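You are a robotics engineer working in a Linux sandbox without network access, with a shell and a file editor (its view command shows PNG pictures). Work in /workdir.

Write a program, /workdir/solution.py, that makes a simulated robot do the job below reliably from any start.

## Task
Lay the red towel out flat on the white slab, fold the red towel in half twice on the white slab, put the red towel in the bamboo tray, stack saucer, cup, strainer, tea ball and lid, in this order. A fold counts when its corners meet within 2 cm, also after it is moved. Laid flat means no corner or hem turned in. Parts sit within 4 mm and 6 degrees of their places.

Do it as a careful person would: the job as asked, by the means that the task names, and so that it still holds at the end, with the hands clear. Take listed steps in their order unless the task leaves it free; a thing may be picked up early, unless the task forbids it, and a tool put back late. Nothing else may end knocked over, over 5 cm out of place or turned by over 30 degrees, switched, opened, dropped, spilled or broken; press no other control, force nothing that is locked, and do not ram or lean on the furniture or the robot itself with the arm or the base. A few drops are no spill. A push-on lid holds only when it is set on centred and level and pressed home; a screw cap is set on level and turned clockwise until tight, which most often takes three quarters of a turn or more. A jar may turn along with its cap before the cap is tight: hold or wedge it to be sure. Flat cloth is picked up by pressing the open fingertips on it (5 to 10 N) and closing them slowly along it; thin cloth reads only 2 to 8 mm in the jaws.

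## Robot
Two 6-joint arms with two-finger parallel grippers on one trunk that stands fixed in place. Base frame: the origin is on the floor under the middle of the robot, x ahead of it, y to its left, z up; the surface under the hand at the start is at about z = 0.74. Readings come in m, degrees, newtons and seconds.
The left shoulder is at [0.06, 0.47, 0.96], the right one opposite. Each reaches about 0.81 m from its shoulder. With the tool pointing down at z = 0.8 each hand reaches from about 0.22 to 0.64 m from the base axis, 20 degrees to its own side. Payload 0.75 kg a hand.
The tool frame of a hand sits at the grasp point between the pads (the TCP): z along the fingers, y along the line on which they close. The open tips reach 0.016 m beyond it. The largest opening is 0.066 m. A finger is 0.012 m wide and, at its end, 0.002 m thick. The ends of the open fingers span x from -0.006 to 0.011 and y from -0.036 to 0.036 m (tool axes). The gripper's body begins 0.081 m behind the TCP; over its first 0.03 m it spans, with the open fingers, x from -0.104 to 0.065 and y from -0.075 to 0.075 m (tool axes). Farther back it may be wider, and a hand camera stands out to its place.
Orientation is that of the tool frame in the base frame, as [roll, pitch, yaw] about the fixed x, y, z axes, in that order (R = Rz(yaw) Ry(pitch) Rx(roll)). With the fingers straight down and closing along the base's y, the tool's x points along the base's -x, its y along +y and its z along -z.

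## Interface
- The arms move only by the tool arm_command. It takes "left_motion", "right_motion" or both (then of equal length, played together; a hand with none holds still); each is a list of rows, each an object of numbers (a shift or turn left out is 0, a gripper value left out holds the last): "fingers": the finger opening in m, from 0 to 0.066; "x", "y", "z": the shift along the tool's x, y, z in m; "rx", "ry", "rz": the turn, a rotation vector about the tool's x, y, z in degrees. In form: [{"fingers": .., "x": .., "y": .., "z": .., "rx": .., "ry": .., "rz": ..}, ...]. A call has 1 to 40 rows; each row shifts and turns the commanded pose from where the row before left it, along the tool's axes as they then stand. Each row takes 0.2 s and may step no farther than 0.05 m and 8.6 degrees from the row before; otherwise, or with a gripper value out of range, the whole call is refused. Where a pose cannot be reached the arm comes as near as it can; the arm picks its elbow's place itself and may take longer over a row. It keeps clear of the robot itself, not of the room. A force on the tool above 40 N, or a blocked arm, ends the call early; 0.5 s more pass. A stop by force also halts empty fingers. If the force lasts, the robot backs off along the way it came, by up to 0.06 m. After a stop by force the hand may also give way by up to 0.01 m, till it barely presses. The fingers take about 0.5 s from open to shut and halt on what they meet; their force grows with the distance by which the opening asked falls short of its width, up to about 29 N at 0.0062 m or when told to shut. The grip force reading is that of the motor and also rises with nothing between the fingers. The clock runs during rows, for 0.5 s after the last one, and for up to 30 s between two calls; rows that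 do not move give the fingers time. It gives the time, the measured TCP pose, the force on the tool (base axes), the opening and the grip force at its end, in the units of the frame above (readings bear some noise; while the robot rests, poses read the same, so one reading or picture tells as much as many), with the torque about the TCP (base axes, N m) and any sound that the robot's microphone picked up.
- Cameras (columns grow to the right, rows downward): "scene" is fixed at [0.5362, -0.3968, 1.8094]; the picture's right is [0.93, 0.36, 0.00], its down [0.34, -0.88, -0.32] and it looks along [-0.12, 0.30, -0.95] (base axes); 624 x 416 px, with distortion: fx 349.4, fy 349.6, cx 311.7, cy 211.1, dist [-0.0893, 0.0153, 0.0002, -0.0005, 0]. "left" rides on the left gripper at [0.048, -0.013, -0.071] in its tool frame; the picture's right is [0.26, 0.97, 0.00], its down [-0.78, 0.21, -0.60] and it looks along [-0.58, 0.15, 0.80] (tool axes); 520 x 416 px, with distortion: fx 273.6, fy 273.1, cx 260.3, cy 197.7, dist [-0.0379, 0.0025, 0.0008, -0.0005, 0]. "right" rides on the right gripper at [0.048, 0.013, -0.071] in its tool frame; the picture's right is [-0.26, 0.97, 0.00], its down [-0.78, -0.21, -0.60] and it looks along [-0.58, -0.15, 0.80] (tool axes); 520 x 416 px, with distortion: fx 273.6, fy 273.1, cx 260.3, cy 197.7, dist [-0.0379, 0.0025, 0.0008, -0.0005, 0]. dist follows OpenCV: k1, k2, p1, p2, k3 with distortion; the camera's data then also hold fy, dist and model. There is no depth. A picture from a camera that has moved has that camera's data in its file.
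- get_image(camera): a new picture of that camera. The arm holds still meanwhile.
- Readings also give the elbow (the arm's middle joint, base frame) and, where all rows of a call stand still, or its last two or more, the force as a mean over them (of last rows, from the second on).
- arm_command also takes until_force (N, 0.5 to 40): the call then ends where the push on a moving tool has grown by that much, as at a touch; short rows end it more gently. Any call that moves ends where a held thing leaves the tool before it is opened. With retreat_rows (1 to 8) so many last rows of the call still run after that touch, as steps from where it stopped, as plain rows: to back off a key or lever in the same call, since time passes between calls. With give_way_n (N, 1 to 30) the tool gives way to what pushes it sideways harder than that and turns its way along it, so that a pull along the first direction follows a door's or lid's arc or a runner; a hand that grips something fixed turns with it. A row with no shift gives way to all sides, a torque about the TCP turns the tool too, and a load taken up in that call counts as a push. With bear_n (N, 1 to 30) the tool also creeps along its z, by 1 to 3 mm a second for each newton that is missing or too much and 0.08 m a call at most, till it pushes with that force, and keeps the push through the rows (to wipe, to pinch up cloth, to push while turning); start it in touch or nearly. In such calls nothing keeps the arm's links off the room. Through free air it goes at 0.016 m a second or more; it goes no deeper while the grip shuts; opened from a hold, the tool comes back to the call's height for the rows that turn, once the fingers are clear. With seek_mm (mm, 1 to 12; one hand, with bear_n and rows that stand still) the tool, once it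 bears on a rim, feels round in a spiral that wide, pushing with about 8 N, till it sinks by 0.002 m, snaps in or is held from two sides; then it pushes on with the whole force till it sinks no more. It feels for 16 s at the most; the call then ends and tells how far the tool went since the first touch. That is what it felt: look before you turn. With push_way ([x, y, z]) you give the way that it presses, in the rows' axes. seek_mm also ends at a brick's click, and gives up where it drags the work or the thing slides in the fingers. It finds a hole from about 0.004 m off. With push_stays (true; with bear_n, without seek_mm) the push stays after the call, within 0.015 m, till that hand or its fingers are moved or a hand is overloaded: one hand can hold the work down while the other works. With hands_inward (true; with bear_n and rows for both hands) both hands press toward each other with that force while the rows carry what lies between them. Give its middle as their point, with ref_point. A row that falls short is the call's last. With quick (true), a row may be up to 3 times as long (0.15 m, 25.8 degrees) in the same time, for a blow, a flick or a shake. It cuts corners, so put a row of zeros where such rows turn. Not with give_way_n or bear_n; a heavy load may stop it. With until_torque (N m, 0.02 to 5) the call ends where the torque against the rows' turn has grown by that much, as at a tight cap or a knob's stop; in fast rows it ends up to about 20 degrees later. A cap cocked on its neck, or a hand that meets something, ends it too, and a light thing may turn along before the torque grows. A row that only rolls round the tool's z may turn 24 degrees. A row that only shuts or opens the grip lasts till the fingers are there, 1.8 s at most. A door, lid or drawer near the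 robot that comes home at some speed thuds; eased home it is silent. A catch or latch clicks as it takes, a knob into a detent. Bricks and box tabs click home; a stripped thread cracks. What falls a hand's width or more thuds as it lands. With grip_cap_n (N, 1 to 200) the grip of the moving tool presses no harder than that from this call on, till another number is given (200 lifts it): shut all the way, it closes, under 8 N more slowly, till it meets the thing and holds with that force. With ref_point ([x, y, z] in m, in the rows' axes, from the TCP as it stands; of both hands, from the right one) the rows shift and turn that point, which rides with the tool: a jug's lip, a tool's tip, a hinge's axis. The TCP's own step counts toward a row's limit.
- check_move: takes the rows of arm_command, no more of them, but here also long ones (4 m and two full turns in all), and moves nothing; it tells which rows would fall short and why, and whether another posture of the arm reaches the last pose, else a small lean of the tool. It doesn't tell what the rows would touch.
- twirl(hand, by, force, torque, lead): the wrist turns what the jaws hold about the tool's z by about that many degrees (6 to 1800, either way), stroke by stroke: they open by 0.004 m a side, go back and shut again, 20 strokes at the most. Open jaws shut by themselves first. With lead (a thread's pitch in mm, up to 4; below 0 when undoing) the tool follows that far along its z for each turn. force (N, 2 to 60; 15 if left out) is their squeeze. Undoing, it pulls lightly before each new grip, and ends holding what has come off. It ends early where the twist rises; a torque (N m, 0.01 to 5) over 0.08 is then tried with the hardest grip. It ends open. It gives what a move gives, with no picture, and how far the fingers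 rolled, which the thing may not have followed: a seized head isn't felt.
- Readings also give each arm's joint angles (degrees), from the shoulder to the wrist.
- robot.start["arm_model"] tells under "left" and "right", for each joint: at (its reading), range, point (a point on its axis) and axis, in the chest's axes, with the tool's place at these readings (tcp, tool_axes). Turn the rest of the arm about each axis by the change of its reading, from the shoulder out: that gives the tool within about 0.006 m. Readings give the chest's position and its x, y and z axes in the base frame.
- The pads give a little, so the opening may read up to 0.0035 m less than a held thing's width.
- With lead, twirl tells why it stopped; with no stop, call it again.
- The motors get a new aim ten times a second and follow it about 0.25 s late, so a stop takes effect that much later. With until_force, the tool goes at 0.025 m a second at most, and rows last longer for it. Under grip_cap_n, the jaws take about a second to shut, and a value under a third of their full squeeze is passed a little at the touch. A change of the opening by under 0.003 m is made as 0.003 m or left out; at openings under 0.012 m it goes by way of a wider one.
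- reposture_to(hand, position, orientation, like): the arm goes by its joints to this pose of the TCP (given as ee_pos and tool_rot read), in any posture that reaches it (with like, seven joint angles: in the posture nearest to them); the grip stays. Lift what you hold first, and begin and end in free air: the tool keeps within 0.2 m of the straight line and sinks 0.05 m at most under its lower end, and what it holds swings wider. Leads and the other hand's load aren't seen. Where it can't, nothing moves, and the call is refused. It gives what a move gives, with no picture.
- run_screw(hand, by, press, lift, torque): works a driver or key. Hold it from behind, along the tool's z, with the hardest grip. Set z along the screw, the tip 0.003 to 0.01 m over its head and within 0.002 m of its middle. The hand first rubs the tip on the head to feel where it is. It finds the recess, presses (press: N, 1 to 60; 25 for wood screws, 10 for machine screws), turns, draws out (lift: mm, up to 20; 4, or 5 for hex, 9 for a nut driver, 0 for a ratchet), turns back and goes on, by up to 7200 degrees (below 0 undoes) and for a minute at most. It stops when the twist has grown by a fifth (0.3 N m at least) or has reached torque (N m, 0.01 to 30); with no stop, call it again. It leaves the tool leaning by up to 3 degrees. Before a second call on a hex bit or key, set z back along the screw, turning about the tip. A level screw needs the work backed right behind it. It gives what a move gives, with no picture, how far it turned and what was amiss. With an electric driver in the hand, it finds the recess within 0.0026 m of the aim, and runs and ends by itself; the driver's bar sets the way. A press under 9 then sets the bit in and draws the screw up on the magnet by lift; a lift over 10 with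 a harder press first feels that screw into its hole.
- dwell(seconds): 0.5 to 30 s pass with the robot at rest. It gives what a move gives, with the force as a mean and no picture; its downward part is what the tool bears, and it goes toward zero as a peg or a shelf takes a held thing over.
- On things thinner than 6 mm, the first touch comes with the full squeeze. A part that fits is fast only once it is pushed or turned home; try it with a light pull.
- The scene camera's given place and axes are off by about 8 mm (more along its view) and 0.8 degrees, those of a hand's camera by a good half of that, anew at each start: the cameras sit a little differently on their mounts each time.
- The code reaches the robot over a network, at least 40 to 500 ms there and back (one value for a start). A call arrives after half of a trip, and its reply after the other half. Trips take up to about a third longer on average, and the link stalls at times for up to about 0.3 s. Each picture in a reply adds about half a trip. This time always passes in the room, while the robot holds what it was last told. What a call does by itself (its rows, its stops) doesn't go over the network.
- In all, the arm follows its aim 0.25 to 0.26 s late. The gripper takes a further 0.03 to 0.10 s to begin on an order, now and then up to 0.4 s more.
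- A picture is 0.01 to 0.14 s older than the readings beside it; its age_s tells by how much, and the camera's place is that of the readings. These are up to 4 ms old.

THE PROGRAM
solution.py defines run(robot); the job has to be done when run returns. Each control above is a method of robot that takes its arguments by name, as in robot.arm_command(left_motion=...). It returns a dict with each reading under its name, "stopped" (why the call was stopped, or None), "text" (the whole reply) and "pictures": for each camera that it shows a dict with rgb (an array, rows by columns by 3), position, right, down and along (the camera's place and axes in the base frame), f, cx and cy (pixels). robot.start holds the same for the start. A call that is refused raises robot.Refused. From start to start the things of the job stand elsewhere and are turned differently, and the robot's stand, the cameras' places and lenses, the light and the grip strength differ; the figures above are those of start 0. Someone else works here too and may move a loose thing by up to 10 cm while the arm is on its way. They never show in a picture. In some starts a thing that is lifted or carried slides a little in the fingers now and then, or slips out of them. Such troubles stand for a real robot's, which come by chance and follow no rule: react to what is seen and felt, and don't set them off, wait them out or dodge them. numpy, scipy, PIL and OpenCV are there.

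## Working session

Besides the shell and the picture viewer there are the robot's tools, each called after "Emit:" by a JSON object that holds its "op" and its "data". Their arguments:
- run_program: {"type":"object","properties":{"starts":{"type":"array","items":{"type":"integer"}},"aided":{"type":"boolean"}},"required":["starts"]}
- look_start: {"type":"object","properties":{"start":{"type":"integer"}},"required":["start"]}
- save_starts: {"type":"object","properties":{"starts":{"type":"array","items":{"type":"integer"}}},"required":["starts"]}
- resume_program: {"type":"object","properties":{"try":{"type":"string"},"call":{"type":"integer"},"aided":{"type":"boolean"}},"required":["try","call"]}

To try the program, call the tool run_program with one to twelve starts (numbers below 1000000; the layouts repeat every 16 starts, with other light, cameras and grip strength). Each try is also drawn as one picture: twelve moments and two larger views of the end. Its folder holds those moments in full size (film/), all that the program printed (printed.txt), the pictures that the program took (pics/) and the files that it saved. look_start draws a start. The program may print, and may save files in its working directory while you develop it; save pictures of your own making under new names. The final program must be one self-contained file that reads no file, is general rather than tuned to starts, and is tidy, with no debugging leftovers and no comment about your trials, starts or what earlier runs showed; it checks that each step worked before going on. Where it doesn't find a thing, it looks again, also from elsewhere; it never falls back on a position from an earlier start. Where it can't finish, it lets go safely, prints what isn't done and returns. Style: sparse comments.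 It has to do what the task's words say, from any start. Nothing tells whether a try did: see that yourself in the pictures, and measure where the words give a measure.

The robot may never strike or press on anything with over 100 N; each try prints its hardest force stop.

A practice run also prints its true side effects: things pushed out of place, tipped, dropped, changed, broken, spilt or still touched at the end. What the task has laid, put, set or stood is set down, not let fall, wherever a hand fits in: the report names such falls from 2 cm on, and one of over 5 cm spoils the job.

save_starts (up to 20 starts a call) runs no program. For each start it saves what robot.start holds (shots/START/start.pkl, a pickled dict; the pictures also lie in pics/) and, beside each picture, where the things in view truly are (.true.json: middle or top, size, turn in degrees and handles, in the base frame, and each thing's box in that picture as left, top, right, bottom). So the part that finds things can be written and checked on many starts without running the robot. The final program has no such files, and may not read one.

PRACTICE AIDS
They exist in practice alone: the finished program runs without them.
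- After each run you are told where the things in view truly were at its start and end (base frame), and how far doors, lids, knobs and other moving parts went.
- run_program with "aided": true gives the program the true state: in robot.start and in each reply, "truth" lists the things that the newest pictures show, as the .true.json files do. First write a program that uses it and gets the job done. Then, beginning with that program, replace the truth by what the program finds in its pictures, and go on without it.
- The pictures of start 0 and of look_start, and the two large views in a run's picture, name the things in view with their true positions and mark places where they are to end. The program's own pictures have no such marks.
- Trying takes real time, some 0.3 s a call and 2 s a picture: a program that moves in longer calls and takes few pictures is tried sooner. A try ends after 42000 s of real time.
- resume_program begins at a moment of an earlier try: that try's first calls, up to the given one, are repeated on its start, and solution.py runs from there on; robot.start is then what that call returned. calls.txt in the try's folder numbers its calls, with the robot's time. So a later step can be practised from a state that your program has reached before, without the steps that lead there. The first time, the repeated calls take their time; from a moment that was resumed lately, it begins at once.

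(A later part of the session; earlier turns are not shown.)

```bash
cd /workdir && cat src/ridge.py src/flat.py
```

```text
# ---------------------------------------------------------------- lifting the towel by a line

ROLL = 36.0
V = dict(spin=-50, inset=0.024, lean=34, gap=0.045, N=4.5, hang=0.178, head=-175, roll=36, shut=2, deep=0.006, last=0, pivot=-114) #D


class Ridge:
    """A line of the towel across the heading yaw, which each hand pinches up at its place to the left of the middle."""

    def __init__(self, rig, middle, yaw, places, lean=0.0):
        self.rig, self.middle, self.yaw, self.places = rig, at(middle, rig.table), yaw, places
        self.tools = {}
        for h, left in places.items():
            self.tools[h] = about_z(-np.radians(yaw)) @ h.lean(self.middle + left * direction(yaw + 90), yaw - np.copysign(90, left - 0.001), lean)

    def poses(self, ahead, height, roll=0.0):
        """The jaws stand across the line, and the fingers point back by roll."""
        poses = {}
        for h, left in self.places.items():
            p = self.middle + ahead * direction(self.yaw) + left * direction(self.yaw + 90) + height * UP
            poses[h] = p, h.ease(p, about_z(np.radians(self.yaw)) @ about_y(np.radians(roll)) @ self.tools[h], 2)
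        return poses

    def move(self, path, **options):
        """Along a path of (way ahead, height, roll, gap). Cloth that shifts in the jaws may stop a call."""
        for _ in range(4):
            if self.rig.go({h: [(*self.poses(*point[:3])[h], point[3]) for point in path] for h in self.places}, **options):
                break
            path = path[min(np.argmin([abs(point[3] - h.gap) for point in path]) for h in self.places):]

    def lead(self, path, step=0.014, **options):
        draw(self.rig, [self.poses(*point) for point in path], step=step, **options)

    def pinch(self, gap, floor, least=0.0007):
        """Gathers the cloth that lies in this gap, and gives its thickness. A pleat that is too thin or jams the jaws is spread out and taken again."""
        hands = list(self.places)
        self.move([(0, height, 0, gap) for height in (0.07, 0.025)])
        for force in (V['N'], 3.0, 5.5, 4.0):
            self.move([(0, floor + 0.01, 0, gap)], step=0.006)
            self.rig.settle(hands, 0.0015, height=0.005)
            self.move([(0, floor, 0, gap)], step=0.005, free=False)
            for h in hands: print('   down', h.name, ((h.tip - h.goal[0]) @ about_z(np.radians(self.yaw)) * 1000).round(1), 'tilt %.0f' % np.degrees(np.arccos(-h.pose[1][2, 2]))) #D
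            closing = [(0, floor, 0, w) for w in (gap, *np.linspace(gap, 0.014, 7), 0, 0)]
            self.move(closing[:-2], press=force)
            for h in hands: self.rig.look(h, 'half shut') #D
            self.move(closing[-2:], press=V['shut'])
            print('   shut', [(h.gap, h.grip) for h in hands]) #D
            squeeze(self.rig, hands)
            self.show('pinched', []); print('   grip', [h.grip for h in hands]) #D
            if all(least < h.gap < 0.0052 for h in hands):
                return min(h.gap for h in hands)
            self.move(closing[-3::-1], press=force)
            self.move([(0, 0.025, 0, gap)], step=0.012)
        raise Slip

    def tighten(self, by):
        self.places = {h: left - by * h.side for h, left in self.places.items()}

    def hang(self, length, roll=0.0):
        """Lifts the ridge backward, which drags the front half clear of the table without curling it."""
        self.lead([(-back * length, up * length, back * roll) for back, up in ((0.06, 0.2), (0.27, 0.5), (0.54, 0.75), (0.77, 0.9), (0.85, 1.15))])

    def lay(self, end, yaw, length, rolls):
        self.middle, self.yaw = at(end, self.rig.table), yaw
        fling(self.rig, self.poses, length, rolls, 0.006)

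    def steer(self, end, yaw, heights, roll):
        """Draws the ridge along the table to end, turning it to this heading on the way."""
        path = []
        for self.middle, self.yaw, height in zip(*(np.linspace(a, b, len(heights) + 1)[1:] for a, b in ((self.middle, end), (self.yaw, yaw))), heights):
            path.append(self.poses(0, height, roll))
        draw(self.rig, path, step=0.012, turn=4, free=False)

    def release(self):
        self.move([astride(out, 0.006 + rise, gap) for gap, out, rise in
                   ((0.012, 0, 0), (0.03, 0, 0), (0.03, 0.018, 0.002), (0.03, 0.036, 0.01), (0.03, 0.042, 0.06))], step=0.01, free=False)

    def show(self, tag, hands=True): #D
        layers(self.rig, tag, self.middle, self.yaw) #D
        for h in (self.places if hands is True else hands): self.rig.look(h, tag) #D


def astride(ahead, height, gap):
    """The rolled jaws with their lower fingertip there."""
    return ahead - np.cos(np.radians(ROLL)) * gap / 2, height + np.sin(np.radians(ROLL)) * gap / 2, ROLL, gap


# ---------------------------------------------------------------- laying the towel flat

DIAGONAL = float(np.hypot(LONG, SHORT))
BLUNT = 113.0


def lane(rig):
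    """Where the middle between the hands keeps clear of the tea things."""
    return min(rig.slab[1] - 0.02, rig.border - 0.25, 0.02)


def near_hem(rig):
    return max(rig.slab[0] - 0.195, 0.275)


def end_of(rig, top, way):
    """The cloth's farthest point that way with room for a hand, and the way into the cloth from there."""
    cloth = top.points
    free = cloth[has_room(rig, cloth)]
    if not len(free):
        raise Slip
    point = free[np.argmax(free @ way)]
    return point, unit(cloth[np.linalg.norm(cloth - point, axis=1) < 0.045].mean(0) - point)


def straddling(rig, h, p, inward):
    """A pose with the fingertips level, on both sides of the line from p inward as nearly as the arm can."""
    p = at(p, rig.table)
    off = wrap(heading(inward) - h.bearing(p), 180)
    for share in np.linspace(1, 0, 10):
        yaw = h.bearing(p) + share * off
        tilt = h.tilt_for(p, yaw)
        if tilt is not None and abs(tilt) <= (20 if share else 46):
            return p, tool(yaw, tilt)
    raise Slip


def take_open_corner(rig, top):
    """Grips a corner that lies open to view. Gives the hand, or None."""
    def handy(c, h):
        return has_room(rig, c.point) and dist(c.point + BITE * c.inward, h.shoulder) < 0.69

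    for guess in [c for c in find_corners(top) if handy(c, nearer_hand(rig, c.point))][:3]:
        h = nearer_hand(rig, guess.point)
        park(rig, [other(rig, h)])
        for c in find_corners(hover(rig, {h: guess.point + BITE * guess.inward})[h]):
            if c.flaw < 1.2 and handy(c, h):
                if pinch(rig, {h: straddling(rig, h, c.point + (BITE + c.ear / 2) * c.inward, c.inward)}):
                    return h
                let_go(rig, [h])
                break


def take_end(rig, h, guess, way):
    """Grips the cloth at its farthest point that way."""
    for bite in (BITE, BITE + 0.01, BITE + 0.02):
        for _ in range(4):
            point, inward = end_of(rig, hover(rig, {h: guess})[h], way)
            guess, moved = point, dist(point, guess)
            if moved < 0.03:
                break
        print('   end', point[:2], from_corner(rig, point)) #D
        if pinch(rig, {h: straddling(rig, h, point + bite * inward, inward)}):
            return
        let_go(rig, [h])
    raise Slip


def take_near_end(rig, top):
    way = unit([-1.0, -0.2, 0])
    point = end_of(rig, top, way)[0]
    h = nearer_hand(rig, point)
    park(rig, [other(rig, h)])
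    take_end(rig, h, point, way)
    return h


def take_top_layer(rig, top):
    """A pinch in the middle of folded cloth takes its top layer alone."""
    middle = top.points[ndimage.distance_transform_edt(top.cloth)[top.cloth].argmax()]
    h, floor = nearer_hand(rig, middle), 0.006 * (rig.slab[1] - middle[1] > 0.33)
    for force in (2.0, 4.0, 6.0):
        if pinch(rig, {h: carry(h, at(middle, rig.table + floor + 0.003))}, force):
            return h
        let_go(rig, [h])
    raise Slip


def hang_length(rig, h):
    """How far the towel hangs down from this hand, as the other hand sees it."""
    watcher = other(rig, h)
    rig.go({watcher: carry(watcher, [0.36, 0.4 * watcher.side, rig.table + 0.24], 35, -100 * watcher.side)})
    view, drops = rig.look(watcher), np.arange(0.1, 0.5, 0.003)
    pixels = view.pixels(h.tip - drops[:, None, None] * UP + np.arange(-0.12, 0.12, 0.003)[:, None] * direction(0))
    red = (redness(sample(view.rgb.astype(np.float32), pixels) / view.white) > 0.25) & view.within(pixels)
    patches, count = ndimage.label(ndimage.binary_dilation(ndimage.binary_opening(red), iterations=3))
    return drops[(patches == 1 + np.bincount(patches.ravel())[1:].argmax()).any(1)].max() if count else 0.3


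def trail(rig, h):
    """Lets the towel hang out from the hand, and draws its tail out on the table. Gives its length, the tail's likely place and its way."""
    near = np.array([nearest_x(rig) + 0.02, min(-0.14 * h.side, rig.border - 0.06), rig.table])
    far = at([near[0] + 0.235, min(near[1] + 0.3 * h.side, rig.border - 0.08)], rig.table)
    draw(rig, [{h: carry(h, p, tilt)} for p, tilt in ((at(h.tip, max(h.tip[2], rig.table + 0.15)), 15),
                                                      (at((h.tip + near) / 2, rig.table + 0.47), 35), (near + 0.49 * UP, 45))])
    length = np.clip(hang_length(rig, h) + 0.02, 0.22, DIAGONAL - BITE)
    print('  hangs %.3f' % length, lowest(rig, h)) #D
    draw(rig, [{h: carry(h, near + share * (far - near) + (length - sunk) * UP, tilt)} for share, sunk, tilt in
               ((0, -0.02, 45), (0.32, 0.025, 40), (0.74, 0.1, 35), (1, 0.18, 30))], step=0.02)
    return length, near + np.interp(length, (0.22, 0.35), (0.55, 0.37)) * (far - near), unit(near - far)


def abreast(rig, width, x, ahead, height, tilt):
    return {h: carry(h, [x - ahead, lane(rig) + h.side * width / 2, rig.table + height], tilt, -50 * h.side) for h in rig.hands}


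def stretch(rig, height, least, most, by_way_of=()):
    """Draws the towel taut between the hands. Gives their distance."""
    x = nearest_x(rig) + 0.275
    raised = {h: carry(h, at(h.tip, max(h.tip[2], rig.table + 0.14)), 10) for h in rig.hands}
    draw(rig, [raised] + [abreast(rig, least, x, ahead, height + rise, tilt) for ahead, rise, tilt in (*by_way_of, (0, 0, 35))], step=0.025)
    for width in np.arange(least + 0.02, most + 0.001, 0.02):
        draw(rig, [abreast(rig, width, x, 0, height, 35)], step=0.006, free=False)
        if width - dist(rig.left.tip, rig.right.tip) > 0.014:
            break
    print('  taut %.3f' % dist(rig.left.tip, rig.right.tip), held_corners(rig)) #D
    return dist(rig.left.tip, rig.right.tip)


def take_diagonal(rig, h):
    """Hung up by any point, the towel has a corner lowest. The hands take that in turn till they hold a diagonal, and lay it down."""
    for turn in range(6):
        length, tail, way = trail(rig, h)
        if length < 0.32:
            put_down_at = carry(h, at(h.tip, rig.table + 0.03))
            draw(rig, [{h: put_down_at}])
            let_go(rig, [h])
            tail = end_of(rig, stand_back(rig), way)[0]
            h = nearer_hand(rig, tail - [0, 0.08 * h.side, 0])
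            take_end(rig, h, tail, way)
            continue
        take_end(rig, other(rig, h), tail, way)
        width = stretch(rig, 0.27, 0.34 if length > 0.4 else 0.26, 0.44, ((0.19, -0.06, 20), (0.25, 0.03, 25)))
        fling(rig, partial(abreast, rig, width - 0.01, nearest_x(rig) + 0.015), 0.23, (45, 25, 12, 0), 0.015)
        if width > DIAGONAL - 0.06 - 0.012 * turn:
            return
        let_go(rig, [h])
        park(rig, [h])
        h = other(rig, h)
    raise Slip


def peak_way(h):
    return unit([1.0, 0.6 * h.side, 0])


def take_long_edge(rig):
    """Laid down by its diagonal the towel has two peaks. The stripes tell the upper one, which the hand on its side takes."""
    top = overview(rig)
    middle = at((rig.left.tip + rig.right.tip) / 2, top.origin[2])
    grain = top.grain(middle + np.mgrid[0.05:0.125:0.002, -0.045:0.045:0.002, 0:1].reshape(3, -1).T)[0]
    peaks = {h: end_of(rig, top, peak_way(h))[0] for h in rig.hands}
    h = min(peaks, key=lambda h: abs(wrap(grain - heading(peaks[h] - other(rig, h).tip), 90)))
    let_go(rig, [h])
    take_end(rig, h, peaks[h], peak_way(h))


def lay_out(rig):
    width = stretch(rig, 0.33, 0.28, 0.38)
    fling(rig, partial(abreast, rig, width - 0.009, near_hem(rig) + 0.025), 0.255, (58, 36, 25, 3), 0.013)
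    let_go(rig, rig.hands)


def sweep(rig, h, origin, yaw, pin, path, gap):
    """One hand holds the towel down at pin while this one's fingertips graze it along the same threads.

    Places are (way from origin toward yaw, way to this hand's side, height)."""
    holder = other(rig, h)

    def pose(hand, place, lift=0.0):
        p = at(origin + place[0] * direction(yaw) + place[1] * direction(yaw + 90 * h.side), rig.table + place[2] + lift)
        p[:2] = max(p[0], 0.272), min(p[1], rig.border - 0.035)
        if hand is holder:
            return p, hand.lean(p, 0.3 * hand.bearing(p) - 63 * hand.side, 30), gap if pin[0] == 0 else 0.036
        along_hem = path[0][0] == path[1][0]
        R = tool(yaw - 90 * h.side, np.interp(place[1], (0.04, 0.19), (25, -10))) if along_hem else tool(yaw + 25 * h.side)
        return p, h.ease(p, R, 2), gap

    rig.go({holder: pose(holder, pin, 0.08), h: pose(h, path[0], 0.08)})
    rig.go({holder: pose(holder, pin), h: pose(h, path[0], 0.012)}, step=0.014, free=False)
    rig.go({holder: pose(holder, pin)}, rest=1, press=9)
    rig.go({h: [pose(h, place) for place in path]}, step=0.012, free=False)
    print('  swept', h.name, len(path), ((holder.tip - pose(holder, pin)[0]) * 1000).round(1), ((h.tip - h.goal[0]) * 1000).round(1)) #D
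    rig.go({holder: pose(holder, pin, 0.08), h: pose(h, path[-1], 0.08)})


def sweep_out(rig, sheet, k, height):
    """Sweeps along the long hem over corner k, out over the left (4) or right side (5), or out over the near hem (6)."""
    print('  HEM', k) #D
    if k < 4:
        side = 3 if k in (0, 3) else 1
        (middle, way), inside, end = sheet.lines[side], 0.026 * (2 - side), LONG / 2 + max(sheet.lack[side], 0) / 2 + 0.01
        if side == 1:
            middle, way = sheet.lines[3][0] - sheet.depth * direction(heading(sheet.lines[3][1]) - 90), sheet.lines[3][1]
        sweep(rig, rig.hands[k // 2], middle, heading(way) - 90, (inside, -0.13, 0), [(inside, 0.02 * side, height), (inside, end, height)], 0.036)
    elif k < 6:
        sweep(rig, rig.hands[k - 4], sheet.middle, sheet.yaw, (0, -0.12, 0), [(0, 0.06, height), (0, LONG / 2 + sheet.waist[1] / 2, height)], OPEN)
    else:
        (middle, way), start = sheet.lines[3], min(2 * (SHORT - sheet.depth) + 0.028, 0.09)
        sweep(rig, other(rig, nearer_hand(rig, middle)), middle, heading(way) - 90, (-0.026, -0.012, 0), [(start - SHORT, 0, height), (0.005 - SHORT, 0, height)], 0.06)


def inward_at(points, k):
    return unit(unit(points[k - 1] - points[k]) + unit(points[k - 3] - points[k]))


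def close_corners(rig, guesses, pairs=((0, 3), (1, 2))):
    """Where the corners lie as seen from close by, and their angles: a curled or tucked one is blunt."""
    points, angles = guesses.copy(), np.full(4, 180.0)
    for pair in pairs:
        tops = hover(rig, {h: guesses[k] + 0.015 * inward_at(guesses, k) for h, k in zip(rig.hands, pair)})
        for h, k in zip(rig.hands, pair):
            for line in sorted(tops[h].outlines(), key=len)[-1:]:
                end = int(np.argmin(line @ inward_at(guesses, k) + (np.linalg.norm(line - guesses[k], axis=1) > 0.045)))
                meeting = Corner(tops[h], line, end).point
                points[k] = meeting if dist(meeting, line[end]) < 0.02 else line[end]
                angles[k] = ndimage.minimum_filter1d(angles_of(line, 24), 11, mode='wrap')[end]
    t = truth(rig, reply=rig.seen); c = t and mine(rig, t['own_corners']) #D
    print('   angles', angles.round().tolist(), t and [((d - p) * 1000).round().astype(int).tolist() for p in points for d in [min(c, key=lambda d: dist(d, p))]]) #D
    return points, angles


def iron(rig, points):
    """Strokes the near corners flat with the outer fingertips, and bends them back against their curl."""
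    def poses(*path):
        goals = {}
        for h, k in zip(rig.hands, (1, 2)):
            inward = inward_at(points, k)
            R = h.ease(points[k], tool(heading(inward) + 90 * h.side))
            goals[h] = [(at(points[k] + (inside + gap / 2) * inward, rig.table + height), R, gap) for inside, height, gap in path]
        return goals

    rig.go(poses((0.04, 0.06, 0.05), (0.04, 0.012, 0.05)))
    rig.settle(rig.hands)
    rig.go(poses((0.024, 0.006, 0.05), (0.012, 0.003, 0.05), (0.005, 0.001, 0.05)), step=0.006, free=False)
    print('   iron', [((h.tip - h.goal[0]) * 1000).round(1) for h in rig.hands]) #D
    rig.go(poses((0.005, 0, 0.05), (0.005, 0, 0.05), (0.015, 0, 0.04)), press=2.5)
    rig.go(poses((0.015, 0.05, 0.04)), step=0.015)


def square_up(rig, sheet):
    """Slides the towel to where both hands can work on it. Gives it as it lies then."""
    middle, yaw, _ = edge_between(*sheet.corners[[0, 3]])
    goal = at([near_hem(rig) + SHORT, lane(rig)], middle[2])
    if abs(yaw) > 11:
        slide(rig, (middle, yaw), (goal, 0.0), {h: (-0.11, 0.13 * h.side) for h in rig.hands})
        return Sheet(stand_back(rig))
    return pull(rig, sheet, goal - middle) if dist(middle, goal) > 0.035 else sheet


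def onto_slab(rig, sheet):
    if abs(sheet.yaw) > 11 or abs(sheet.middle[0] - near_hem(rig) - SHORT / 2) > 0.035:
        sheet = square_up(rig, sheet)
    for _ in range(2):
        spots = (sheet.corners - rig.slab) @ about_z(rig.slab_yaw)
        room = at(np.array(SLAB) / 2 - 0.004, 1)
        shift = np.maximum(-room - spots.min(0), 0) + np.minimum(room - spots.max(0), 0)
        shift[1] = min(shift[1], rig.border - 0.015 - sheet.corners[:, 1].max())
        if np.linalg.norm(shift) > 0.007:
            sheet = pull(rig, sheet, shift)
    return sheet


def smooth(rig):
    """Sweeps out the worst corner or side, ever closer to the table, for as long as that helps. Gives the flat towel's corners, or None."""
    before, vain, patience, last = np.full(7, np.inf), np.zeros(7, int), [1, 2, 2, 1, 1, 1, 2], None
    for steps_left in range(9, -1, -1):
        sheet = Sheet(stand_back(rig))
        if sheet.share < 0.7 or abs(sheet.lack[3]) > 0.09:
            break
        sheet = onto_slab(rig, sheet) if sheet.share > 0.955 else square_up(rig, sheet)
        flaws = np.maximum(sheet.lack, 0) + 0.5 * sheet.dents
        faults = np.r_[flaws + np.roll(flaws, 1) + 0.001 * np.maximum(sheet.angles - 105, 0), [2 * sheet.waist[1]] * 2, 8 * (SHORT - 0.006 - sheet.depth)]
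        if sheet.share > 0.955 and sheet.lack.max() < 0.025 and sheet.dents.max() < 0.022 and max(sheet.waist) < 0.013:
            points, angles = close_corners(rig, sheet.corners)
            for _ in range(3):
                if angles[[0, 3]].max() > BLUNT or angles.max() > 138:
                    break
                iron(rig, points)
                points, angles = close_corners(rig, points)
                if angles.max() <= BLUNT:
                    break
            short = np.tile([SHORT, LONG], 2) - np.linalg.norm(points - np.roll(points, -1, 0), axis=1)
            print('   short', (short * 1000).round()) #D
            if angles.max() <= BLUNT and short.max() < 0.013:
                overview(rig) #D
                return points
            if np.any((angles > BLUNT) & (vain >= patience)[:4]):
                break
            faults[:4] += 0.06 * (angles > BLUNT)
        if last is not None:
            vain[last] += faults[last] > 0.8 * before[last]
        worth = faults * [0.7, 1, 1, 0.7, 1, 1, 1] * (vain < patience) * 0.7 ** vain
        last, before = int(worth.argmax()), faults
        if worth[last] < 0.45 * faults.max() or vain.sum() > 3 or not steps_left:
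            break
        sweep_out(rig, sheet, last, 0.0008 if vain[last] else 0.002)


def turn_over(rig):
    """Lays the towel out anew by its far hem. Pleats fall out, and what was tucked under comes to lie on top."""
    sheet = Sheet(stand_back(rig))
    if sheet.share < 0.66 or abs(sheet.lack[3]) > 0.07:
        raise Slip
    points = close_corners(rig, square_up(rig, sheet).corners, [(0, 3)])[0]
    middle, yaw, width = edge_between(*(points[k] + 0.034 * unit(points[j] - points[k]) for k, j in ((0, 1), (3, 2))))
    ridge = Ridge(rig, middle, yaw + 180, {h: (0.027 - width / 2) * h.side for h in rig.hands})
    print('TURN') #D
    ridge.pinch(0.047, 0.001)
    ridge.tighten(0.006)
    ridge.lead([(0, 0.04, 0), (-0.03, 0.15, 20), (-0.06, 0.25, 40)], 0.022)
    ridge.lay([near_hem(rig) + 0.04, lane(rig)], 180.0, 0.23, (52, 31, 20, ROLL))
    ridge.release()


def flatten(rig, folded):
    top = stand_back(rig)
    if Sheet(top).share < 0.9 or not folded:
        take_diagonal(rig, take_open_corner(rig, top) or take_near_end(rig, top) if not folded else take_top_layer(rig, top))
        take_long_edge(rig)
        lay_out(rig)
    for turns_left in range(3, -1, -1):
        corners = smooth(rig)
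        if corners is not None:
            return corners
        if turns_left:
            turn_over(rig)
    raise Slip
```

```bash
cd /workdir && cat src/fold.py src/tray.py src/main.py src/e54.py src/dev.py
```

```text
# ---------------------------------------------------------------- folding

TOWARD = -95.0      # heading in which the second fold is laid and drawn into the tray


def folded(rig, size, yaw, floor=0.0):
    """The towel as it lies, if it has this size all along its sides."""
    sheet = Sheet(stand_back(rig, floor + 0.005), size, yaw)
    good = np.abs(sheet.excess - 0.005).max() < 0.0075
    print('CHECK', good, (sheet.excess * 1000).round().astype(int).tolist()); t = layers(rig, 'FOLD', sheet.middle, sheet.yaw, False) #D
    if t: good = t < 26; sides(rig, sheet) #D
    if not good:
        raise Slip
    return sheet


def first_fold(rig, corners):
    """Pinches the towel up at the middles of its short edges and lays it down toward the robot."""
    middle, yaw, width = edge_between(corners[:2].mean(0), corners[2:].mean(0))
    ridge = Ridge(rig, middle, yaw + 180, {h: (0.027 - width / 2) * h.side for h in rig.hands})
    layers(rig, 'flat', ridge.middle, ridge.yaw) #D
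    pleat = ridge.pinch(0.047, 0.001)
    ridge.tighten(0.006)
    ridge.hang(0.125, 30)
    ridge.lay([0.355, middle[1]], 180.0, 0.12, (45, 30, 25, ROLL))
    ridge.release()
    return folded(rig, (LONG, SHORT / 2), 0.0), pleat


def second_fold(rig, strip, pleat):
    centre = at([near_hem(rig) + 0.155, -0.085], rig.table)
    slide(rig, (strip.middle, strip.yaw), (centre, V['spin']), {h: (0, 0.13 * h.side) for h in rig.hands})
    strip = Sheet(stand_back(rig, 0.004), (LONG, SHORT / 2), V['spin'])
    layers(rig, 'spun', strip.middle, strip.yaw - 90, False) #D
    ridge = Ridge(rig, strip.middle, strip.yaw - 90, {h: (V['inset'] - SHORT / 4) * h.side for h in rig.hands}, V['lean'])
    ridge.pinch(V['gap'], 0.005, 1.35 * min(pleat, 0.0024))
    ridge.tighten(0.003)
    ridge.tools = {h: tool(90 * h.side, 36) for h in rig.hands}
    ridge.lead([(0, 0.035, 0)])
    ridge.show('raised') #D
    ridge.hang(V['hang'], 28)
    ridge.lay([0.33, min(-0.01, rig.border - 0.19)], V['head'], 0.188, (50, 31, 18, V['last']))
    ridge.show('laid', []) #D
    ridge.steer(at([0.405, -0.125], rig.table), V['pivot'], [0.007] * 4, V['last'])
    ridge.move([(gap / 2, 0.007, 0, gap) for gap in (0.012, 0.03, 0.05)] + [(0.025, 0.08, 0, 0.05)], step=0.012, free=False)
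    ridge.show('freed') #D
    return folded(rig, (SHORT / 2, LONG / 2), ridge.yaw), ridge


def stow(rig, packet, ridge):
    """Takes the packet by its raised fold and draws it into the tray over the near rim."""
    centre, yaw = find_tray(rig)
    ridge = Ridge(rig, ridge.middle - V['deep'] * direction(ridge.yaw), ridge.yaw, {rig.right: 0.0})
    path = [astride(0.8 * gap, 0.004, gap) for gap in np.linspace(0.04, 0.012, 5)]
    ridge.move([astride(0.04, height, 0.04) for height in (0.07, 0.015)])
    rig.settle([rig.right], 0.002)
    ridge.move([astride(0.04, 0.004, 0.04)], step=0.005, free=False)
    ridge.show('before') #D
    ridge.move(path, step=0.006, free=False)
    ridge.show('half shut') #D
    ridge.move([astride(0.002, 0.006, 0)] * 2, free=False)
    ridge.show('shut') #D
    ridge.steer(centre - 0.2 * direction(yaw), yaw, (0.02, 0.035, 0.05, 0.05), ROLL)
    ridge.show('entry') #D
    ridge.middle = centre
    ridge.lead([(-0.04, 0.05, ROLL), (0.02, 0.04, ROLL), (0.08, 0.014, ROLL)])
    ridge.show('down') #D
    ridge.middle = centre + 0.08 * direction(yaw) + 0.008 * UP
    ridge.release()
    return folded(rig, (SHORT / 2, LONG / 2), yaw, 0.006)


# ---------------------------------------------------------------- the tray

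TRAY, WALL = (0.26, 0.2), 0.007


def find_box(top, mask, size):
    """Centre and heading of the rectangle of this size that mask fills best, and how well (1 at most)."""
    n = len(mask)
    inner = tuple(int(round(s / top.step)) | 1 for s in size[::-1])
    outer = tuple(s + 2 * int(0.012 / top.step) for s in inner)
    best = (-1.0, None, 0.0)
    for steps in (np.arange(-88.0, 90, 4), np.arange(-3, 3.1, 0.5)):
        for yaw in best[2] + steps:
            M = cv2.getRotationMatrix2D((n / 2, n / 2), -yaw, 1)
            level = cv2.warpAffine(mask.astype(np.float32), M, (n, n))
            a, b = (cv2.boxFilter(level, -1, k, normalize=False, borderType=cv2.BORDER_CONSTANT) for k in (inner, outer))
            score = a / np.prod(inner) - 0.5 * (b - a) / (np.prod(outer) - np.prod(inner))
            if score.max() > best[0]:
                spot = np.argwhere(score > score.max() - 0.005).mean(0)
                best = (score.max(), top.places(cv2.invertAffineTransform(M) @ [spot[1], spot[0], 1]), yaw)
    return best[1], wrap(best[2] + 30, 180) - 30, best[0]


def tray_in(view, around):
    top = Top(view, around + 0.018 * UP, 0.4, 0.003)
    wood = top.seen & bamboo(cv2.GaussianBlur(top.rgb, (0, 0), 1))
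    filled = ndimage.binary_fill_holes(top.shaped(wood | top.cloth, cv2.MORPH_CLOSE, 0.012))
    filled &= ndimage.distance_transform_edt(~top.shaped(wood, cv2.MORPH_OPEN, 0.009)) * top.step < 0.09
    centre, yaw, fit = find_box(top, np.where(top.seen, filled * (1 - 0.3 * top.cloth), 0.4), TRAY)
    print('   tray', centre, yaw, round(fit, 2)) #D
    return (at(centre, around[2]), yaw) if fit > 0.55 else None


def find_tray(rig):
    """Centre of the tray and heading of its long side."""
    h, beside = rig.right, rig.slab - [0, 0.38, 0]
    rough = tray_in(rig.look(), beside)
    spots = [rough[0] if rough else beside, beside + [0.1, -0.12, 0], beside + [0, 0.15, 0]]
    for _ in range(6):
        spot = spots.pop(0)
        rig.go({h: (*carry(h, spot + [-0.08, 0, 0.33], 0, 0), OPEN)}, rest=1)
        found = tray_in(rig.look(h), spot)
        if found and dist(found[0], spot) < 0.04:
            return found
        spots = [found[0]] + spots if found else spots + [spot]
    raise Trouble('the tray was not found')


def slide_tray(rig, goal, within):
    """Draws the tray by the middle of its right rim to goal (centre, heading). Gives where it took it from."""
    h, first = rig.right, None
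    for _ in range(5):
        now = find_tray(rig)
        if dist(now[0], goal[0]) < within and abs(now[1] - goal[1]) < 6:
            return first or now
        stages = [[a + share * (b - a) for a, b in zip(now, goal)] for share in np.linspace(0, 1, 5)]
        (p, R), *path = [(c - (TRAY[1] - WALL) / 2 * direction(yaw + 90) + 0.011 * UP, tool(yaw)) for c, yaw in stages]
        rig.go({h: [(p + 0.1 * UP, R, 0.036), (p + 0.03 * UP,)]})
        rig.settle([h], 0.003)
        rig.go({h: (p,)}, step=0.012, free=False)
        rig.fingers([h], 0)
        if 0.003 < h.gap < 0.012:
            first = first or now
            rig.go({h: [(p + 0.002 * UP, R) for p, R in path]}, step=0.02, turn=4, free=False)
        rig.fingers([h], 0.024)
        rig.go({h: (h.goal[0] + 0.1 * UP,)})
    raise Trouble('the tray could not be moved')


def aside(rig):
    """The tray's place while the towel is worked on."""
    return np.array([max(rig.slab[0] - 0.1, 0.36), min(-0.52, rig.slab[1] - 0.48), rig.table]), TOWARD


# ---------------------------------------------------------------- the job

def put_towel_away(rig):
    """Lays the towel flat, folds and stows it, and starts over whenever a step has not come out well."""
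    was_flat = False
    for _ in range(12):
        if rig.last['clock'] > LIMIT: break #D
        try:
            folded_before, was_flat = was_flat, False
            slide_tray(rig, aside(rig), 0.025)
            corners = flatten(rig, folded_before)
            t = truth(rig, reply=rig.seen); print('FLAT', t and t['lies_open'], t and t['top_z'], rig.last['clock']) #D
            was_flat = True
            return stow(rig, *second_fold(rig, first_fold(rig, corners)))
        except (Slip, Trouble):
            failed(rig) #D
            put_down(rig)
    raise Trouble('the towel did not come out neatly folded')

LIMIT = 330
def job(rig):
    survey(rig); park(rig)
    home = slide_tray(rig, aside(rig), 0.02)
    put_towel_away(rig)
    slide_tray(rig, home, 0.012); stand_back(rig)
    layers(rig, 'RESULT', home[0], home[1], False)

import pickle
np.set_printoptions(precision=4, suppress=True, linewidth=200)
LOG, MOVES = [], []
def truth(rig, name='red towel', reply=None):
    for t in (reply or rig.last).get('truth') or []:
        if t['name'] == name: return t
import sys
_look = Rig.look
def look(self, hand=None, tag=None):
    if tag is None:
        f, names = sys._getframe(1), []
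        while f and len(names) < 8:
            if not f.f_code.co_name.startswith('<'): names.append(f.f_code.co_name)
            f = f.f_back
        tag = next(n for n in names if n not in ('overview', 'stand_back', 'hover', 'see_end', 'look_past'))
    else: names = ['']
    v = _look(self, hand); LOG[-1].update(p=v.p, R=v.R, tag=tag, table=self.table)
    if names[0] == 'overview': tell(self, '%s #%d' % (tag, len(LOG) - 1))
    return v
Rig.look = look
def picture(self, cam):
    self.seen = self.robot.get_image(camera=cam); pic = self.seen['pictures'][cam]
    LOG.append(dict(tag='', cam=cam, pic=dict(pic, rgb=cv2.imencode('.jpg', pic['rgb'], [cv2.IMWRITE_JPEG_QUALITY, 93, cv2.IMWRITE_JPEG_SAMPLING_FACTOR, cv2.IMWRITE_JPEG_SAMPLING_FACTOR_444])[1]), truth=self.seen.get('truth'), q={h.name: h.q.copy() for h in self.hands}, gap={h.name: h.gap for h in self.hands}, off={h.name: h.offset.copy() for h in self.hands}, clock=self.last['clock'], call=len(MOVES)))
    return pic
Rig.picture = picture
_send = Rig.send
def send(self, tracks, **o):
    n = len(next(iter(tracks.values())))
    least = min(space(*(h.balls(*h.forward((tracks[h][k][0] if h in tracks else h.q) + h.offset), (tracks[h][k][1] if h in tracks else None) or h.gap) for h in self.hands)) for k in range(n - 1, -1, -2))
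    if least < 0.012: print('!! hands %.0f mm apart' % (least * 1000), self.last['clock'])
    ok = _send(self, tracks, **o)
    MOVES.append({h.name: dict(aim=h.aim.copy(), goal=h.goal[0], order=h.order.copy(), q=h.q.copy(), F=h.force.copy(), gap=h.gap, moved=h in tracks, tip=h.tip) for h in self.hands} | dict(ok=ok, stopped=self.last['stopped'], clock=self.last['clock'], text=self.last['text'], n=len(next(iter(tracks.values()))), o=o))
    if not ok and not o.get('until_force') and 'held thing' not in str(self.last['stopped']): print('!! call not played', self.last['clock'], self.last['stopped'], [l for l in self.last['text'].split('\n') if 'short' in l])
    return ok
Rig.send = send
def state(rig, tag, h=None):
    s = '%-8s t=%.0f ' % (tag, rig.last['clock'])
    for k in ([h] if h else rig.hands):
        s += '%s %s gap %.4f F %s | ' % (k.name[0], k.tip, k.gap, k.force)
    print(s)
def towel(rig, tag, show=True):
    rig.look(None, tag)
    t = truth(rig, reply=rig.seen)
    if t and show: print('  towel', tag, t['own_corners'], t['lies_open'], t['top_z'], {k: v for k, v in t.items() if k not in ('name', 'centre', 'corners', 'own_corners', 'lies_open', 'top_z', 'box')} or '')
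    return t
def save(**extra):
    pickle.dump(dict(pics=LOG, moves=MOVES, **extra), open('log.pkl', 'wb'))

def mine(rig, p):
    s = np.array(truth(rig, 'white slab', rig.start0)['top'])
    return (np.array(p) - s) @ about_z(rig.slab_yaw).T + rig.slab
def corners_now(rig, tag, show=True):
    t = towel(rig, tag, False); c = mine(rig, t['own_corners'])
    if show: print('  towel', tag, (c * 1000).round().astype(int).tolist(), t['lies_open'], t['top_z'])
    return c
def keep(rig):
    return dict(border=rig.border, table=rig.table, slab=rig.slab, slab_yaw=rig.slab_yaw, scene=rig.scene, hands={h.name: (h.offset, h.shift, h.mount, h.fingers) for h in rig.hands},
                white={h.name if h else 'scene': w for h, w in rig.white.items()})
def resume(rig, run):
    if len(run) == 3:
        import glob
        key = lambda st: np.round(st['pictures']['scene']['position'] if 'scene' in st.get('pictures', {}) else rig.robot.get_image(camera='scene')['pictures']['scene']['position'], 4).tolist()
        me = key({})
        run = next(d.split('/')[-2] for d in glob.glob(f'/workdir/runs/{run}_start*/log.pkl') if key(pickle.load(open(d, 'rb'))['start0']) == me)
    S = pickle.load(open(f'/workdir/runs/{run}/log.pkl', 'rb'))
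    rig.start0 = S.get('start0', S['start']); S = S['state']
    rig.table, rig.slab, rig.slab_yaw, rig.scene = S['table'], S['slab'], S['slab_yaw'], S['scene']
    rig.white = {None: S['white']['scene']}; rig.border = S.get('border') or rig.slab[1] + 0.24
    for h in rig.hands:
        h.offset, h.shift, h.mount, h.fingers = S['hands'][h.name]; rig.white[h] = S['white'][h.name]

def run(robot):
    dog = threading.Timer(float(open('/workdir/dog.txt').read()), lambda: (save(start=robot.start, start0=rig.start0, state=keep(rig)), os._exit(3))); dog.daemon = True; dog.start()
    rig = Rig(robot); rig.start0 = robot.start
    try: job(rig)
    except Trouble as e: print('TROUBLE', e)
    finally: save(start=robot.start, start0=rig.start0, state=keep(rig))

def variant():
    lines = open('/workdir/variant.txt').read().strip().split('\n')
    open('/workdir/variant.txt', 'w').write('\n'.join(lines[1:]) + '\n')
    print('VARIANT', lines[0]); return eval(lines[0])
def spreadof(rig, tag):
    t = towel(rig, tag, False); c = mine(rig, t['own_corners'])
    d = max(dist(a, b) for a in c for b in c)
    print('  %s spread %.0f' % (tag, d * 1000), ((c - at(c.mean(0), rig.table)) * 1000).round().astype(int).tolist(), 'at', c.mean(0)[:2].round(3), t['lies_open'], t['top_z'])
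    return c, mine(rig, t['corners'])
def press_open(rig, hands, to=0.064, force=3):
    down = {h: h.aim for h in hands}
    rig.send({h: [(h.pushing(-force * UP), o) for o in np.linspace(0, to, int(to / 0.008) + 1)] for h in hands}, free=False)
    for h in hands: h.aim = down[h]
    rig.go({h: (h.goal[0] + 0.05 * UP,) for h in hands}, step=0.015)
def audit(rig, path, gap=0.01):
    L, R = rig.hands
    print('  audit', [('' if all(h.reaches(*p[h][:2], 1) for h in p) else 'X', round(space(*(h.balls(*p[h][:2], gap) for h in rig.hands)) * 1000),
          round(min((b[0][:, 2] - b[1])[:14].min() - rig.table for b in (h.balls(*p[h][:2], gap) for h in rig.hands)) * 1000)) for p in path])
    return path
def true_tray(rig):
    rig.look(None, 'tray'); t = truth(rig, 'towel tray', rig.seen)
    return at(mine(rig, t['top']), rig.table), wrap(t['yaw'] + 90 + np.degrees(rig.slab_yaw), 180)
def off_truth(rig, part, foot, axis):
    t = truth(rig, {'saucer': 'green saucer', 'cup': 'green tea cup', 'strainer': 'tea strainer', 'tea ball': 'pressed tea ball', 'lid': 'green cup lid'}[part.name], rig.seen)
    return '' if not t else 'T%s t%d' % (((foot + axis * part.height / 2 - mine(rig, t['centre'])) * 1000).round(1), t['tilt'])
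def tea_report(rig):
    T = {t['name']: t for d in LOG for t in d['truth'] or []}
    c = [np.array(T[n]['centre']) for n in ('green saucer', 'green tea cup', 'tea strainer', 'pressed tea ball', 'green cup lid')]
    print('TEA', [('%.1f' % (dist(c[a], c[b]) * 1000), '%.0f' % ((c[a][2] - c[b][2]) * 1000)) for a, b in ((1, 0), (2, 1), (3, 2), (4, 2))], rig.last['clock'])
import builtins, io
_out = open('mine.txt', 'w')
def print(*a, **k):
    builtins.print(*a, **k, file=_out); _out.flush()
    if str(a[0]).startswith(('TEA', 'TROUBLE', 'RESULT')): builtins.print(*a, **k)
def tell(rig, tag):
    t = truth(rig, reply=rig.seen)
    if t: print('  [%s t=%.0f]' % (tag, rig.last['clock']), ((mine(rig, t['own_corners']) - rig.table * UP) * 1000).round().astype(int).tolist(), 'open', t['lies_open'], 'top', t['top_z'])
    return t

def from_corner(rig, p):
    t = truth(rig, reply=rig.seen)
    if not t: return ''
    d = np.linalg.norm(mine(rig, t['own_corners']) - p, axis=1); return 'T c%d %.0f' % (d.argmin(), d.min() * 1000)
def held_corners(rig):
    if not rig.robot.start.get('truth'): return ''
    rig.look(None, 'taut'); return [from_corner(rig, h.tip) for h in rig.hands]
import threading, os
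def layers(rig, tag, origin, yaw, fresh=True):
    if not rig.robot.start.get('truth') and not rig.seen.get('truth'): return
    if fresh: rig.look(None, tag)
    t = truth(rig, reply=rig.seen)
    if not t: return print('  ', tag, 'hidden')
    c = mine(rig, t['own_corners']); A = np.array([direction(yaw), direction(yaw + 90), UP]).T
    f = lambda p: ((p - at(origin, rig.table)) @ A * 1000).round().astype(int).tolist()
    d = lambda a, b: round(np.linalg.norm(c[a] - c[b]) * 1000)
    print(tag, 't=%.0f' % rig.last['clock'], 'pairs', d(0, 1), d(2, 3), 'cross', d(0, 3), d(1, 2), 'all', max(d(a, b) for a in range(4) for b in range(4)), f(c), *(['hands', f(rig.left.tip), f(rig.right.tip), rig.left.gap, rig.right.gap] if fresh else []))
    return max(v for v in (d(0, 1), d(2, 3), d(0, 3), d(1, 2), 1) if v < 300)
def close_look(rig, tag, middle, yaw, width):
    spots = {h: at(middle + 0.015 * direction(yaw) + h.side * max(width / 2, 0.1) * direction(yaw + 90), rig.table + 0.09) for h in rig.hands}
    rig.go({h: (h.goal[0], h.ease(h.goal[0], tool(yaw)), OPEN) for h in rig.hands}, turn=7)
    rig.go({h: (p, h.ease(p, tool(yaw)), OPEN) for h, p in spots.items()}, rest=1)
    for h in rig.hands: rig.look(h, tag)
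def pile(rig, tag, yaw, fresh=True):
    if not rig.robot.start.get('truth') and not rig.seen.get('truth'): return
    if fresh: rig.look(None, tag)
    t = truth(rig, reply=rig.seen)
    if t:
        c = mine(rig, t['own_corners']); layers(rig, tag, c.mean(0), yaw, False); print('      at', (c.mean(0)[:2] * 1000).round(), 'top', t['top_z'], 'gap', rig.right.gap)
def lowest(rig, h):
    t = truth(rig, reply=rig.seen)
    return t and 'T %.3f' % (h.tip[2] - mine(rig, t['own_corners'])[:, 2].min())
def sides(rig, sheet):
    if dist(*sheet.corners[[0, 3]]) < 0.3: return
    ps = {h: (sheet.corners[k], tool(-90 * h.side + 20 * h.side, 35)) for h, k in zip(rig.hands, (0, 3))}
    rig.go({h: (p - 0.06 * R[:, 2] + 0.02 * UP, h.ease(p, R), OPEN) for h, (p, R) in ps.items() if h is rig.right})
    rig.look(rig.right, 'side')

import traceback
LIMIT = 9e9
def failed(rig):
    print('FAILED', repr(sys.exc_info()[1]), [l.split(' in ')[-1] + l.split(',')[1][5:] for l in traceback.format_exc().split('\n') if 'File' in l][1:], rig.last['clock'])
```

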